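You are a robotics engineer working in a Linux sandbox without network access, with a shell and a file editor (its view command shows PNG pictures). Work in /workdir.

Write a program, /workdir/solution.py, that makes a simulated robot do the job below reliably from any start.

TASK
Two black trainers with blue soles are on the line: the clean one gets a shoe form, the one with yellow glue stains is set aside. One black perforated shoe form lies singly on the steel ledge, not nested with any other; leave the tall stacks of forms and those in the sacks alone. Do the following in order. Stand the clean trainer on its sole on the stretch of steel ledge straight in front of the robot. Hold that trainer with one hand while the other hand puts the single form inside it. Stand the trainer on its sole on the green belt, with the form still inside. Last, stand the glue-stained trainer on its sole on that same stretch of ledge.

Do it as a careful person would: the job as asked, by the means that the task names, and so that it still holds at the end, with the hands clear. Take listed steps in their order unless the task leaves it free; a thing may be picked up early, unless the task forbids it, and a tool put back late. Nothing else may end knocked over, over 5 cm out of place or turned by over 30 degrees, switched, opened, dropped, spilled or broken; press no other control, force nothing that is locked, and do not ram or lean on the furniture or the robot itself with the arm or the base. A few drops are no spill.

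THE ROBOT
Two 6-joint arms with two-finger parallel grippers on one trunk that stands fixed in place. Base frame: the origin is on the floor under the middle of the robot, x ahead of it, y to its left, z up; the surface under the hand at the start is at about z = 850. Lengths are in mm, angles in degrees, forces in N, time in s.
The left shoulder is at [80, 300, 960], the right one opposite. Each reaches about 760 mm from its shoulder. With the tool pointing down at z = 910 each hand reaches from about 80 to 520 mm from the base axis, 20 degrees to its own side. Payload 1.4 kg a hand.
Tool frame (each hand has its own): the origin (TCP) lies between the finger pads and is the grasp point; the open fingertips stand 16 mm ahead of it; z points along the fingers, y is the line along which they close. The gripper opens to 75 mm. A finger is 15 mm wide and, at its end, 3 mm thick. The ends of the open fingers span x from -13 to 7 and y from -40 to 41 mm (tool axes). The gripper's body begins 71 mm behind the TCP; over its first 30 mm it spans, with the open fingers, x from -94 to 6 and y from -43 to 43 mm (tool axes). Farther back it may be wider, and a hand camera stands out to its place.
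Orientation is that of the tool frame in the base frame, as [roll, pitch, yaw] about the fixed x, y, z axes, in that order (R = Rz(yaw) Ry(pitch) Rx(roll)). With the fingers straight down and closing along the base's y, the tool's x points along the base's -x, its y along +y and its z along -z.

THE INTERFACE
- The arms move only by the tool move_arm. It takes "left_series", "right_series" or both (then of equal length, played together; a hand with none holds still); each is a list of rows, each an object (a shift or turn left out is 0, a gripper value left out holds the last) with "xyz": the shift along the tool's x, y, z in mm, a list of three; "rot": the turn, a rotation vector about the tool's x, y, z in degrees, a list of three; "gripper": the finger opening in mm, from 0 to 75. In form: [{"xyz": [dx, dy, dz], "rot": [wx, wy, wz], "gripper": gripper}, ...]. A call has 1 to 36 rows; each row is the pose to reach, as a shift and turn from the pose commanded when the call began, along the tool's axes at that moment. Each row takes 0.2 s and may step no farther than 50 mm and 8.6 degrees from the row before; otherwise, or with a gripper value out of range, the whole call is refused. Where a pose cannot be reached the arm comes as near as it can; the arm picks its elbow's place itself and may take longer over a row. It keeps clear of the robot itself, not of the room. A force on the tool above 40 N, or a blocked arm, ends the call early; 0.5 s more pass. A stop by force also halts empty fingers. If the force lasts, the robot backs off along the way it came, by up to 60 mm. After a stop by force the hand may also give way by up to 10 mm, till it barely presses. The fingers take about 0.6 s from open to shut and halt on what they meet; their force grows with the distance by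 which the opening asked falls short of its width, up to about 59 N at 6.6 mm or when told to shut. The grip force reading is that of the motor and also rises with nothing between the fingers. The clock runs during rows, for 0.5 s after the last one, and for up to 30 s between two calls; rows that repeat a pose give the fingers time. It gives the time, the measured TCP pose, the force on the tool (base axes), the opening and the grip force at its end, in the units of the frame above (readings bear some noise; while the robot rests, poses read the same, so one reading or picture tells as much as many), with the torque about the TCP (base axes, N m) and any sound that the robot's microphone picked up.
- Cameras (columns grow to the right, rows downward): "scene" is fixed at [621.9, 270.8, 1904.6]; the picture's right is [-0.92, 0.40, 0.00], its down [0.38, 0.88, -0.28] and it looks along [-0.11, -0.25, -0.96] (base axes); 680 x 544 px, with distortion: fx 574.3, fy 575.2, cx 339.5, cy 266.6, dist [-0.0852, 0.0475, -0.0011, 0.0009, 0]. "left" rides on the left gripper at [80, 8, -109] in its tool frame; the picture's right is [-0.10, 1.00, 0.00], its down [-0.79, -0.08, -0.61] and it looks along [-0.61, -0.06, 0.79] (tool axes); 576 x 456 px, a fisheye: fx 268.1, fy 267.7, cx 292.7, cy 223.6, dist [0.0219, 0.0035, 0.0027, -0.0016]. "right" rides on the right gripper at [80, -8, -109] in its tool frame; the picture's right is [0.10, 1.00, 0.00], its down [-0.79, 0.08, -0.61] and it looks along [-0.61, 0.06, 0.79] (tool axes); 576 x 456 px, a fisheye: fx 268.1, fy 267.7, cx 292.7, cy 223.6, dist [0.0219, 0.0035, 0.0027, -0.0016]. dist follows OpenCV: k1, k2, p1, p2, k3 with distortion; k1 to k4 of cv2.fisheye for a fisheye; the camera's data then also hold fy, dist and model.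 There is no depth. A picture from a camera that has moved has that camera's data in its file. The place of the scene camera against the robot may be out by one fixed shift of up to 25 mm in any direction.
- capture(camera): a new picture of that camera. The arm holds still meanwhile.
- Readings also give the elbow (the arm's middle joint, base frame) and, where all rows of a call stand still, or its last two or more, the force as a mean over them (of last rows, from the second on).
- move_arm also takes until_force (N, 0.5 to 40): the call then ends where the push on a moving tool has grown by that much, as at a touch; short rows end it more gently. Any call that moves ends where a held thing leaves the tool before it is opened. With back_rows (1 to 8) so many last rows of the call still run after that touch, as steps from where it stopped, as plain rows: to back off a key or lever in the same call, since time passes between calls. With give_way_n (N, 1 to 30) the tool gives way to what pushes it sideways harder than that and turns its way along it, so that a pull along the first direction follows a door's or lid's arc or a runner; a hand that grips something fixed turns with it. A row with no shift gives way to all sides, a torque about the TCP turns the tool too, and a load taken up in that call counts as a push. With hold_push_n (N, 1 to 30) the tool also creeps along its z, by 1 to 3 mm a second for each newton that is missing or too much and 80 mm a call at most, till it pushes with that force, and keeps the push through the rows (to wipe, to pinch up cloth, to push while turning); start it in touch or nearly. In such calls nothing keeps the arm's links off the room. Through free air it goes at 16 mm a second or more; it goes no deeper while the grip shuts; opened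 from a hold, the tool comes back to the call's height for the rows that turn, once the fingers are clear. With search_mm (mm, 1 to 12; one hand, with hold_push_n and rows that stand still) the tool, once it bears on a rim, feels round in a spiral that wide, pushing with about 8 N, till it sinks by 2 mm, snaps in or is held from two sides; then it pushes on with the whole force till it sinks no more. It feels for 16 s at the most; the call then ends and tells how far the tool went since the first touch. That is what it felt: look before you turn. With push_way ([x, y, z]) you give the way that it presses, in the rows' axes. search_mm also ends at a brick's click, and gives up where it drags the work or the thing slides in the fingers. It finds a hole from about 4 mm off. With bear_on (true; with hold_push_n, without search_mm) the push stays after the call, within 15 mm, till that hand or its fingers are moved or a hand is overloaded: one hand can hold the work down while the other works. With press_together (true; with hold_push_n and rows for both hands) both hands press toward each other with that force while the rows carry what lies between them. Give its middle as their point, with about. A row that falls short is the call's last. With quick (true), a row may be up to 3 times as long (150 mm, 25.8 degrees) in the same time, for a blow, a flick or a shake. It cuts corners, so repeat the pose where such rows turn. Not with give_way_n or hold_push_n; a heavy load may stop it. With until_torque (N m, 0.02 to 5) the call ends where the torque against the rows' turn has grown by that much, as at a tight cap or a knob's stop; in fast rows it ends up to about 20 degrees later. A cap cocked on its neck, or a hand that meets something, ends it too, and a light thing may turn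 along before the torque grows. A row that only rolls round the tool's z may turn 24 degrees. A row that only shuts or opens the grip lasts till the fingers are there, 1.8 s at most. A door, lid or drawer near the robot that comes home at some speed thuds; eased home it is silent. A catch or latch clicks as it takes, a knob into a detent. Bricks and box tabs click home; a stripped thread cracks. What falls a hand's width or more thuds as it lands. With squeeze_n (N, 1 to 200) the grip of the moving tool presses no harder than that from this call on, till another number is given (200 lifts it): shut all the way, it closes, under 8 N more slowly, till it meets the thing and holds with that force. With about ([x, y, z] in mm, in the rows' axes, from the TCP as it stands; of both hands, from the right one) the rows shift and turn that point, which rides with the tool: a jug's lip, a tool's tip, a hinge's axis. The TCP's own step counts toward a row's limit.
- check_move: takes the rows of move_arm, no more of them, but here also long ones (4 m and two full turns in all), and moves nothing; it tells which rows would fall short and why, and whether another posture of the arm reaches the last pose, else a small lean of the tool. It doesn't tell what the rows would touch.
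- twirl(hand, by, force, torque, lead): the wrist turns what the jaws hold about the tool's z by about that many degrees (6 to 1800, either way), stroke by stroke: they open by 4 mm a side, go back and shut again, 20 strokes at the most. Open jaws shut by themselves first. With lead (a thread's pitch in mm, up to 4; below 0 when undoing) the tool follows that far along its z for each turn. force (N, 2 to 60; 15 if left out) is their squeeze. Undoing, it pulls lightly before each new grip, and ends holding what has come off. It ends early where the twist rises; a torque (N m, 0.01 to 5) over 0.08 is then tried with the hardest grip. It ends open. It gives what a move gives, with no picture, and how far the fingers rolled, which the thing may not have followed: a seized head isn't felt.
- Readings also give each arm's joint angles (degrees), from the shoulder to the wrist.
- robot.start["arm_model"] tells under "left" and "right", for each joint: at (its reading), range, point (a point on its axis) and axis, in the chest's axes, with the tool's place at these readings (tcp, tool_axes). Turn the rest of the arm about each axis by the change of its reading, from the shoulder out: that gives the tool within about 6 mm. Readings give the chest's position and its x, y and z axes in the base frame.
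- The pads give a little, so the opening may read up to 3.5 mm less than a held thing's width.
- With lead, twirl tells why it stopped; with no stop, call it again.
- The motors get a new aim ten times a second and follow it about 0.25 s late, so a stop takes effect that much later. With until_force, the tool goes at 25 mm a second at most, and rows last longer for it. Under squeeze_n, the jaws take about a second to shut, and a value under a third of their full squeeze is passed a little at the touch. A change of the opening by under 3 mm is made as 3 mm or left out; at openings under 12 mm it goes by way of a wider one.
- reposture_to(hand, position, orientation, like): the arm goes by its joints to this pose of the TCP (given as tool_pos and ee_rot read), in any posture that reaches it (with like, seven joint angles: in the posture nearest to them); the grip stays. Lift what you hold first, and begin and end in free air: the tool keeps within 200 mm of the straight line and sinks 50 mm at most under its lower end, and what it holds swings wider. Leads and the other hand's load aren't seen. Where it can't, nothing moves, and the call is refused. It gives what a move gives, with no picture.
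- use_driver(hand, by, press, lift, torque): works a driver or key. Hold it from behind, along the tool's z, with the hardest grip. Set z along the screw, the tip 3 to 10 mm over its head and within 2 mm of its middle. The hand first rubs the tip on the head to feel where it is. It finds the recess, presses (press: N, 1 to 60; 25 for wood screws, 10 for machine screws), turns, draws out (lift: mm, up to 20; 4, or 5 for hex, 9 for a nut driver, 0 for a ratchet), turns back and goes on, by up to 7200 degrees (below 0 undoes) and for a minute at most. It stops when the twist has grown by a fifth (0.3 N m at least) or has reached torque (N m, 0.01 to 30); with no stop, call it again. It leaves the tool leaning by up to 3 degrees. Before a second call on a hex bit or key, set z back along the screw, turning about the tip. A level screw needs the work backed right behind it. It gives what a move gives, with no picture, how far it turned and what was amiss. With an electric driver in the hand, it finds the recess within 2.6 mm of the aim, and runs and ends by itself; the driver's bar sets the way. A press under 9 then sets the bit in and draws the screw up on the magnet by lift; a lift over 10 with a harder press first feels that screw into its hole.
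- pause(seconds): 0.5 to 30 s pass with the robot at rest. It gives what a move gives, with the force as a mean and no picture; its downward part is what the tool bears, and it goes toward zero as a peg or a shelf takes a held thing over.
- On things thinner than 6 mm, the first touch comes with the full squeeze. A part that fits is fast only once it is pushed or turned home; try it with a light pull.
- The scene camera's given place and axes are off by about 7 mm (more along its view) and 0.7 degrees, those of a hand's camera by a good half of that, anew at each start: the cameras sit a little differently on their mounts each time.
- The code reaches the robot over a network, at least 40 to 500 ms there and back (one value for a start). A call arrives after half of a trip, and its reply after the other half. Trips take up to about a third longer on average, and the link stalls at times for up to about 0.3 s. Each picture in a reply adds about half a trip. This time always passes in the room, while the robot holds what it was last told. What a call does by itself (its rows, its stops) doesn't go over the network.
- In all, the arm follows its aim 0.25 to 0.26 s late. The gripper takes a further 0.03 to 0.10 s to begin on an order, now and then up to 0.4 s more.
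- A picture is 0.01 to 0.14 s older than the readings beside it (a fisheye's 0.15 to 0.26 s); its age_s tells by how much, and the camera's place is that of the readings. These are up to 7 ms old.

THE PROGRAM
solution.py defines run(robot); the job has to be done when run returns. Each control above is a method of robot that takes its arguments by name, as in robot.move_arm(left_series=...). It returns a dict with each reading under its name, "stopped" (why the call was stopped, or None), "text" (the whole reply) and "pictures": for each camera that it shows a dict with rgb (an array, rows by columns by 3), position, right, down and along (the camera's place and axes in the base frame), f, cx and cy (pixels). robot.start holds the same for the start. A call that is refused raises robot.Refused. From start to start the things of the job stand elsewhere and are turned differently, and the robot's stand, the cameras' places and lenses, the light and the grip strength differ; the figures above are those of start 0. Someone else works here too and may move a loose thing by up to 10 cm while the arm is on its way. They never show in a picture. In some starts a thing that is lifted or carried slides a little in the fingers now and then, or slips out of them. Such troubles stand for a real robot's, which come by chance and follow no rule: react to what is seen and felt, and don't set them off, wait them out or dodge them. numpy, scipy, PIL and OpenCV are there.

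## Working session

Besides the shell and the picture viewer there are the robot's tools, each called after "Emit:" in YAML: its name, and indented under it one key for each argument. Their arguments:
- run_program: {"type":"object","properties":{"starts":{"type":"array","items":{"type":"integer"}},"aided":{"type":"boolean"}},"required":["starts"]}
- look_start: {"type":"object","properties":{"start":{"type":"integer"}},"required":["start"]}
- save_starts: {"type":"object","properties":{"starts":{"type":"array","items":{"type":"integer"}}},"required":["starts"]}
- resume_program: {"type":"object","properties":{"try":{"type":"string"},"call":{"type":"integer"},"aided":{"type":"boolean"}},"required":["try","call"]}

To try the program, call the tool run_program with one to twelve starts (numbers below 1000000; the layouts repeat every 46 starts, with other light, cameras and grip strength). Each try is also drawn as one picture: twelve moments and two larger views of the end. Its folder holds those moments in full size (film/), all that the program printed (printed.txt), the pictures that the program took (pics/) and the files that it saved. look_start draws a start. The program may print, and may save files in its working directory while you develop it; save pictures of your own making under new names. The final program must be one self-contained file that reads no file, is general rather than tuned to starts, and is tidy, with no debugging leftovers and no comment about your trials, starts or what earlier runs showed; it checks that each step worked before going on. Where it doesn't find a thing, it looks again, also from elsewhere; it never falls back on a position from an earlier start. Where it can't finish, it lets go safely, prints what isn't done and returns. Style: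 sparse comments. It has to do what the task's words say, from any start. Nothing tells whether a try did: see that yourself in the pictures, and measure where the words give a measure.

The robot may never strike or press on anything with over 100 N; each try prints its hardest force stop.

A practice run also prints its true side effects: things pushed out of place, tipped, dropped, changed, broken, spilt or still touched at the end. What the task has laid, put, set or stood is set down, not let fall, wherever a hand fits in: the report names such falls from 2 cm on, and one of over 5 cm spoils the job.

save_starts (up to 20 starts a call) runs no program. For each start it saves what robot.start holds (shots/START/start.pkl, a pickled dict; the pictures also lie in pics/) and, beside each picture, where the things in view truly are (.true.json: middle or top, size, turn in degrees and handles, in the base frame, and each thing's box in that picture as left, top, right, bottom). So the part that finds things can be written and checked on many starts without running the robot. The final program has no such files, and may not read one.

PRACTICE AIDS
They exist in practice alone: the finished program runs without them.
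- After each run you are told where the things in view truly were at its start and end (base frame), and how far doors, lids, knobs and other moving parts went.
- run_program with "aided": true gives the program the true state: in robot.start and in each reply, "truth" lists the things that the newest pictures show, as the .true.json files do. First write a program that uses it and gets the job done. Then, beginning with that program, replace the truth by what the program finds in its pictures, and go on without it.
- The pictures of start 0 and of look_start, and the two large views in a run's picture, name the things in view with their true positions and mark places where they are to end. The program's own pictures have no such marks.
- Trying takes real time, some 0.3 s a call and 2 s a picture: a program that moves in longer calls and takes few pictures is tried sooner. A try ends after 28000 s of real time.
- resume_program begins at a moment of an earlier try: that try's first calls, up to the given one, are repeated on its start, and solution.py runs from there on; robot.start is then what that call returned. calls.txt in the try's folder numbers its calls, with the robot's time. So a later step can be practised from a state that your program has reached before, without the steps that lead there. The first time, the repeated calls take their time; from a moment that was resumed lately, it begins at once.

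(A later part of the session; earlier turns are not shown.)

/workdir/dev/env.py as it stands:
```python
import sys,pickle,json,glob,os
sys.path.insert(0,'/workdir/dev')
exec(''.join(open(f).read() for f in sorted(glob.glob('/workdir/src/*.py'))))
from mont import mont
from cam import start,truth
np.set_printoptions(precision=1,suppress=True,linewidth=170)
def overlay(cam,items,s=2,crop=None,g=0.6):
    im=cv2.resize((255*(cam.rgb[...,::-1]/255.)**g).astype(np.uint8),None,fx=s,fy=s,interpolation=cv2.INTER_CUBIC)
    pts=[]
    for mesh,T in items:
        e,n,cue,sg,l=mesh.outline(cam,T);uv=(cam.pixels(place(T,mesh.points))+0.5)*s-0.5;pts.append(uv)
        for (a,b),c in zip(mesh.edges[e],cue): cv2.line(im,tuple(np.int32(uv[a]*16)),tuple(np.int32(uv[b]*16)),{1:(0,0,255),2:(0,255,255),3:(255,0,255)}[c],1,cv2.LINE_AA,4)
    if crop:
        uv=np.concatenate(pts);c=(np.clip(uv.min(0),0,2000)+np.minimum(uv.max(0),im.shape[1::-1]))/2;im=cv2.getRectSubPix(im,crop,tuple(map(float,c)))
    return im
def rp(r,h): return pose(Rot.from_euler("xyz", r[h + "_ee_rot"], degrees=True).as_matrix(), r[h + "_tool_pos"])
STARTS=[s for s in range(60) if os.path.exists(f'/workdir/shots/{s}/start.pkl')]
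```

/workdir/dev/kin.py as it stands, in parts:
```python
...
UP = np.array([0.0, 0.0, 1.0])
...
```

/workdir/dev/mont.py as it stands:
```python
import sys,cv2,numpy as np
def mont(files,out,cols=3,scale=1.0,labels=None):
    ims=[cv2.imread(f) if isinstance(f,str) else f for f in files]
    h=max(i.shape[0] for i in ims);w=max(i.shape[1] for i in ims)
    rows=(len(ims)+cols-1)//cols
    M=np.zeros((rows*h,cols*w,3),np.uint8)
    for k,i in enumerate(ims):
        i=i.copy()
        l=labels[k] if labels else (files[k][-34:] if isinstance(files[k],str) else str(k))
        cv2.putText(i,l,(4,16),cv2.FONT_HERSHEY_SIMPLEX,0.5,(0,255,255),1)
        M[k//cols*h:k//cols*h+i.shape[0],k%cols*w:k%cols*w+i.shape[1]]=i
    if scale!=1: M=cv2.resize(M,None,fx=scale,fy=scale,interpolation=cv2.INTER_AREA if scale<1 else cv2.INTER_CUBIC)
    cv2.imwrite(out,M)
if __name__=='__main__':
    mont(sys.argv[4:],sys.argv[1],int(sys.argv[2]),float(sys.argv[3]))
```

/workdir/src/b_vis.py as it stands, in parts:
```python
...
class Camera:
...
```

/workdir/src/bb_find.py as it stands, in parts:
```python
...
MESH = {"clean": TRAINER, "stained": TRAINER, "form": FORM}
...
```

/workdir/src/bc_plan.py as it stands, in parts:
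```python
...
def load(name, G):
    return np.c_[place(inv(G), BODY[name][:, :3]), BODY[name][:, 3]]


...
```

View /workdir/runs/019_start42/film.png

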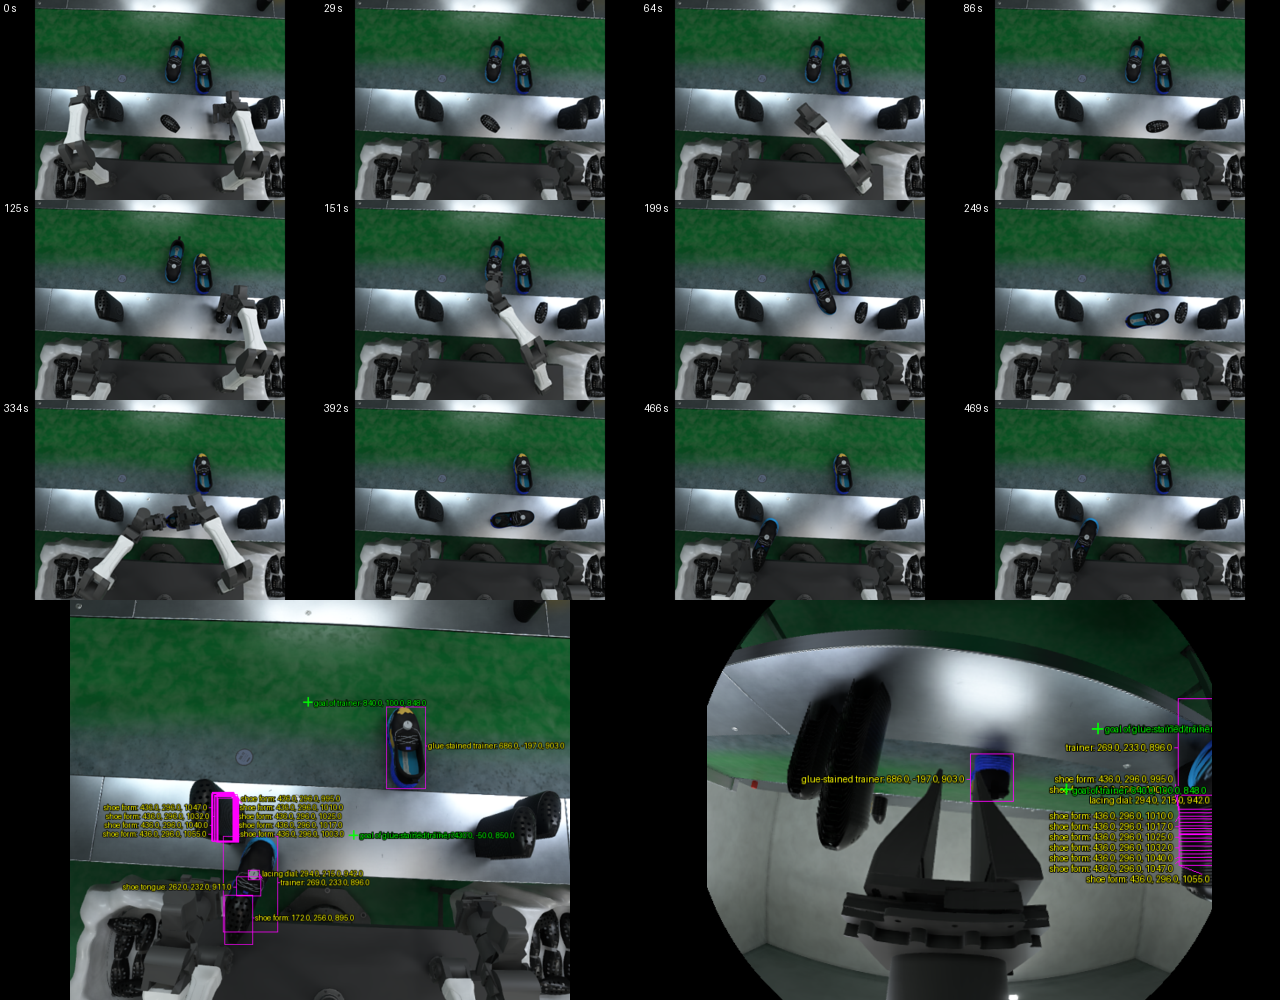

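```bash
cd /workdir
cat > dev/showlog.py <<'E'
exec(open('/workdir/dev/env.py').read())
L=pickle.load(open(sys.argv[1]+'/log.pkl','rb'))
idx=eval(sys.argv[2]) if len(sys.argv)>2 else range(len(L))
cols=int(sys.argv[3]) if len(sys.argv)>3 else 3
sc=float(sys.argv[4]) if len(sys.argv)>4 else 1
ims=[];lab=[]
for i in idx:
    tag,c,r=L[i];cam=Camera(r['pictures'][c]);items=[]
    if 'fit' in r and len(sys.argv)<6:
        k,T,cam.blind=r['fit'];items=[(MESH[k],T)]
    im=overlay(cam,items,1,g=0.55);ims.append(im[:330,40:540] if c!='scene' else cv2.resize(im,(500,330)));lab.append(f'{i} {c} {tag}')
mont(ims,'/workdir/view/a.png',cols,sc,lab)
E
python dev/showlog.py runs/019_start42 "[27,29,33,34,35,37,39,40,41,44,45,46]" 4 0.95; grep -n "" runs/019_start42/calls.txt | sed -n '172,178p'
```

```text
172:172 298.2 s move_arm
173:173 299.3 s move_arm
174:174 301.1 s move_arm
175:175 302.6 s pause
176:176 303.2 s capture
177:177 309.4 s move_arm
178:178 315.5 s move_arm
```

View /workdir/view/a.png

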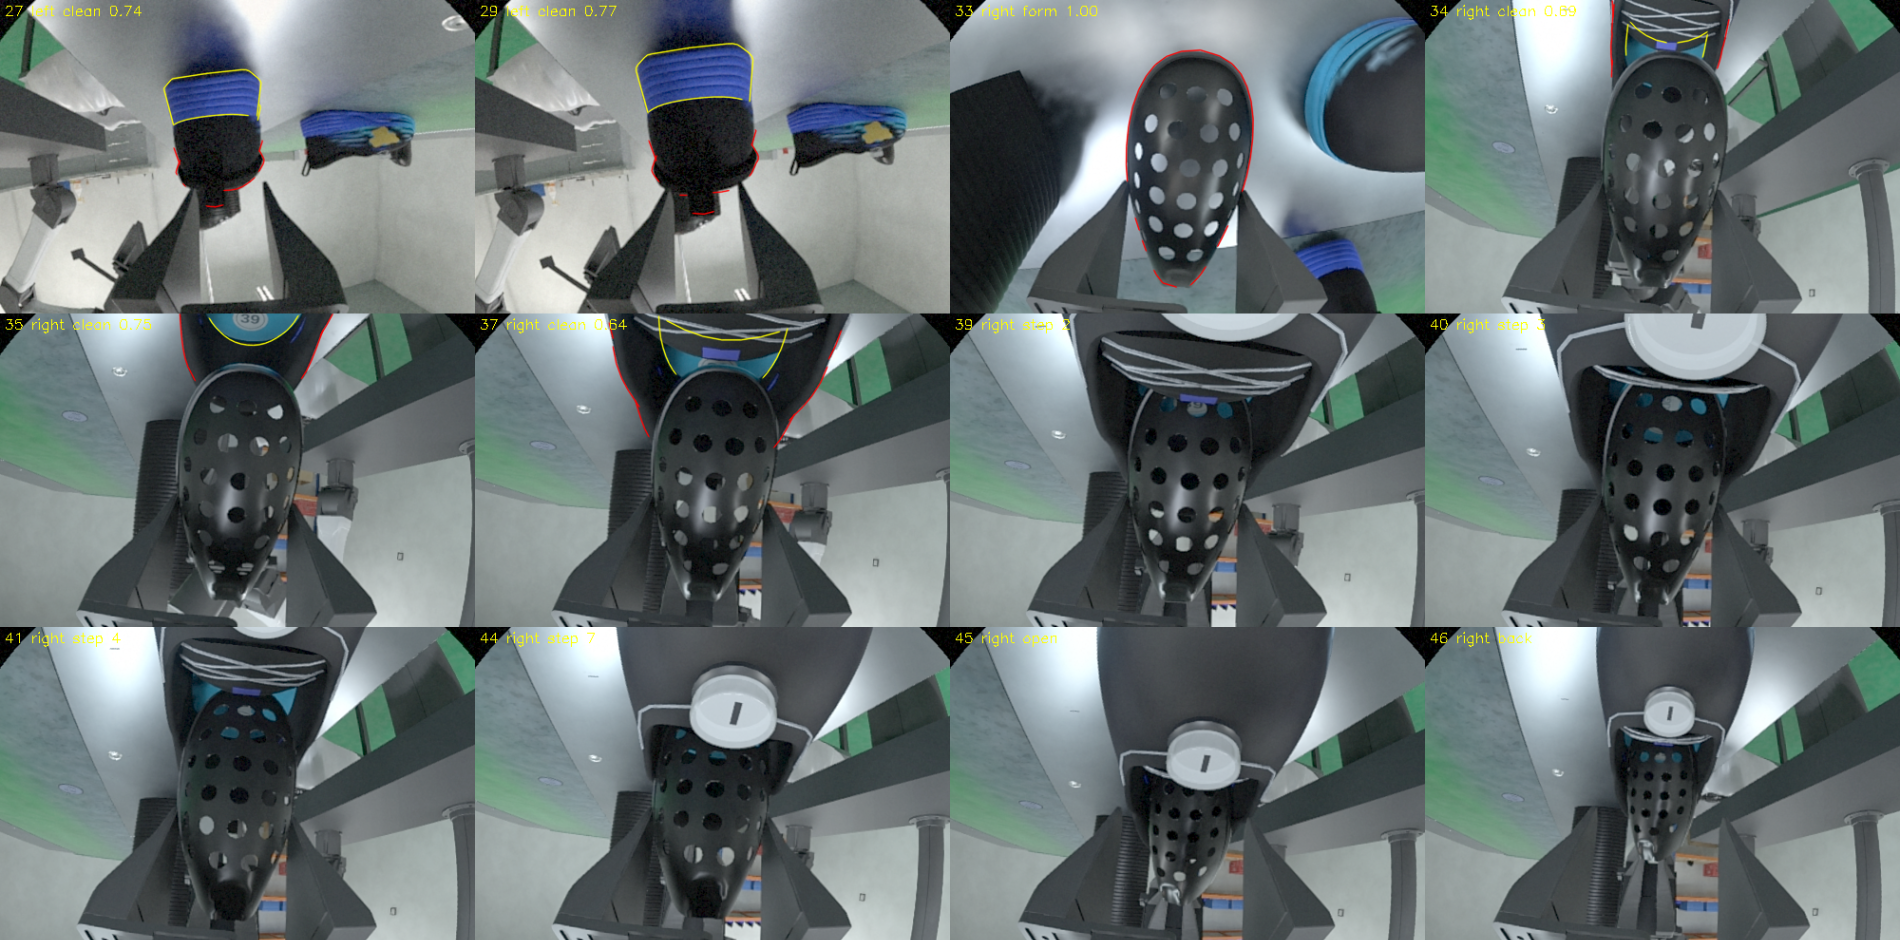

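```bash
cd /workdir; wc -l src/*.py dev/*.py; cat dev/mk.sh; cat dev/hooks.py
```

```text
   235 src/a_kin.py
   295 src/b_vis.py
   111 src/bb_find.py
   253 src/bc_plan.py
   139 src/c_arm.py
   224 src/d_job.py
    25 dev/cam.py
    31 dev/crops.py
    17 dev/env.py
    40 dev/fingfit.py
   162 dev/hooks.py
    65 dev/kin.py
    15 dev/mont.py
    18 dev/reach.py
    27 dev/rect.py
    87 dev/sfm.py
    20 dev/shape0.py
    69 dev/shapefit.py
    16 dev/shapes.py
    12 dev/showlog.py
     6 dev/sub.py
    15 dev/summ.py
    25 dev/t_far.py
    13 dev/t_find.py
    12 dev/t_fit.py
    10 dev/t_kin.py
    25 dev/t_pick.py
    31 dev/t_plan.py
    16 dev/t_st.py
    22 dev/t_surv.py
   247 dev/vis.py
    24 dev/x1.py
    38 dev/x2.py
    37 dev/x3.py
    42 dev/x4.py
    27 dev/x5.py
    47 dev/x6.py
    38 dev/x7.py
    93 dev/x8.py
     9 dev/x9.py
   135 dev/xl.py
   136 dev/xlib.py
    51 dev/xvis.py
  2960 total
#!/bin/sh
cd /workdir; cat src/*.py $* > solution.py; python -c "import solution"


# ======== dev hooks (not in the final file)
import pickle, signal, time, traceback, functools
np.set_printoptions(precision=1, suppress=True, linewidth=200)
LOG, OUT, STATE = [], [], {"said": {}, "true": {}, "calls": 0}


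def say(*a):
    OUT.append("%4.0f %3d " % (STATE.get("t", 0), STATE["calls"]) + " ".join(map(str, a)))


def fmt(T):
    return "%.0f,%.0f,%.0f" % (*T[:2, 3], heading(T))


def desc(g):
    z = g.T[:3, 2]
    return f"{g.kind}{np.degrees(np.arctan2(z[1], z[0])):.0f}/{np.degrees(np.arcsin(-z[2])):.0f}"


def note(truth):
    out, true, said = [], STATE["true"], STATE["said"]
    for x in truth:
        if x["name"] == "steel ledge":
            STATE["ledge"] = x["top"][:2]
    yl = STATE.get("ledge", [0, 0])[1]
    for x in truth:
        n = x["name"]
        if n in ("trainer", "glue-stained trainer") or n == "shoe form" and -350 < x["centre"][1] - yl < 310:
            k = {"t": "clean", "g": "stained", "s": "form"}[n[0]]
            true[k] = stand(*x["centre"][:2], x["yaw"] + 90, x["foot_top_z"][0])
            c = x["centre"]
            if k == "form" and "clean" in true and apart(true[k], true["clean"])[0] < 170:
                c = ["in", *np.round(place(inv(true["clean"]), [c])[0])]
            line = f"{k} {' '.join(map(str, c))} h{wrap(x['yaw'] + 90)} t{x['tilt']} z{x['foot_top_z'][0]}"
            if said.get(k) != line:
                out.append(line)
            said[k] = line
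    for x in truth:
        n = x["name"]
        if "tongue" in n or "dial" in n:
            k = min((k for k in true if k != "form"), key=lambda k: np.linalg.norm(true[k][:2, 3] - x["centre"][:2]), default="?")
            if said.get((n, k)) is not None and abs(said[n, k] - x["now"]) > 1.5 or (n, k) not in said:
                out.append(f"{k[0]}.{n[-4:]} {x['now']}")
                said[n, k] = x["now"]
    if out:
        say("    TRUE", " | ".join(out).replace(".0", ""))


class Proxy:
    def __init__(self, robot):
        self.robot, self.start, self.Refused = robot, robot.start, robot.Refused

    def __getattr__(self, name):
        def call(**kw):
            STATE["calls"] += 1
            try:
                r = getattr(self.robot, name)(**kw)
            except self.Refused as e:
                say("REFUSED", name, str(e)[:200])
                raise
            STATE["t"] = r.get("time_s", STATE.get("t", 0))
            if r.get("stopped"):
                say("STOPPED", r["stopped"])
            if name == "capture":
                LOG.append([STATE.get("tag", ""), kw["camera"], dict(r)])
                note(r.get("truth") or [])
            elif "sound" in r and r["sound"]:
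                say("SOUND", r["sound"])
            return r
        return call


def hook(cls, name, before=None, after=None):
    inner = getattr(cls, name)

    def outer(self, *a, **kw):
        if before:
            before(self, *a, **kw)
        result = None
        try:
            result = inner(self, *a, **kw)
            return result
        except Setback as e:
            if not getattr(e, "said", 0):
                e.said = 1
                say("SETBACK", e)
            raise
        finally:
            if after:
                after(self, result, *a, **kw)
    setattr(cls, name, outer)


def errors(self, *a):
    if self.world:
        say("  world", " | ".join(f"{k} {fmt(T)}" for k, T in self.world.things.items()))


def surveyed(self, *a):
    if self.world:
        w = self.world
        say("survey ledge", w.ledge, w.right, w.left, STATE.get("ledge"), (align.shares * 100).astype(int), [round(a.mount_share, 2) for a in self.arms.values()])
        errors(self)
        STATE["stacks"] = (w.to_stacks < 0)


def looked(self, result, arm, name=None, *a, **kw):
    if getattr(self, "seen", None) is None:
        return
    (cam, T, share, x), self.seen = self.seen, None
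    name = name if isinstance(name, str) else "form"
    LOG[-1][0] = f"{name} {share:.2f}"
    LOG[-1][2]["fit"] = (name, T, cam.blind)
    G = inv(arm.mount @ T)
    say(f"  look#{len(LOG) - 1} {name} {share:.2f}", x, "tcp", G[:3, 3], "lead", np.round(arm.aim[:3, 3] - arm.at()[:3, 3]))


def state(arm):
    r, h = arm.cell.reading, arm.hand
    return f"{h[0]} lead {np.round(arm.aim[:3, 3] - arm.at()[:3, 3])} F {np.round(r[h + '_contact_force'])} gap {arm.gap()}"


def dev(self, tag, arm, cams=("scene",)):
    STATE["tag"] = tag
    say("  " + tag, state(arm))
    for cam in cams if "truth" in self.robot.start else ():
        self.robot.capture(camera=cam)
    STATE["tag"] = ""


Cell.dev = lambda self, tag, arm: dev(self, tag, arm, (arm.hand,))
hook(Cell, "survey", after=surveyed)
hook(Cell, "review", after=errors)
hook(Cell, "look", after=looked)
hook(Cell, "in_hand", after=looked)
hook(Cell, "move", before=lambda self, name, hand, g, goal: say("MOVE", name, hand, desc(g), fmt(goal), "%.1f" % self.world.total))
hook(Cell, "put_in", before=lambda self, hand, f, h: say("FILL", hand, desc(f), desc(h)))
hook(Cell, "take", after=lambda self, r, arm, *a: say("  taken", state(arm)))
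hook(Cell, "let_go", before=lambda self, arm: dev(self, "letgo", arm, ()))
hook(Arm, "follow", after=lambda self, r, *a: dev(self.cell, "followed", self))
hook(Arm, "goto")
hook(World, "next_move")
real_run = run


def run(robot):
    def late(*a):
        raise TimeoutError("watchdog")
    signal.signal(signal.SIGALRM, late); signal.alarm(1500)
    t = time.time()
    try:
        note(robot.start.get("truth") or [])
        real_run(Proxy(robot))
    except BaseException:
        say(traceback.format_exc())
        print(traceback.format_exc()[-600:])
    print("real s", round(time.time() - t), "calls", STATE["calls"])
    open("log.txt", "w").write("\n".join(OUT) + "\n")
    pickle.dump(LOG, open("log.pkl", "wb"))
    pickle.dump(STATE, open("state.pkl", "wb"))
```

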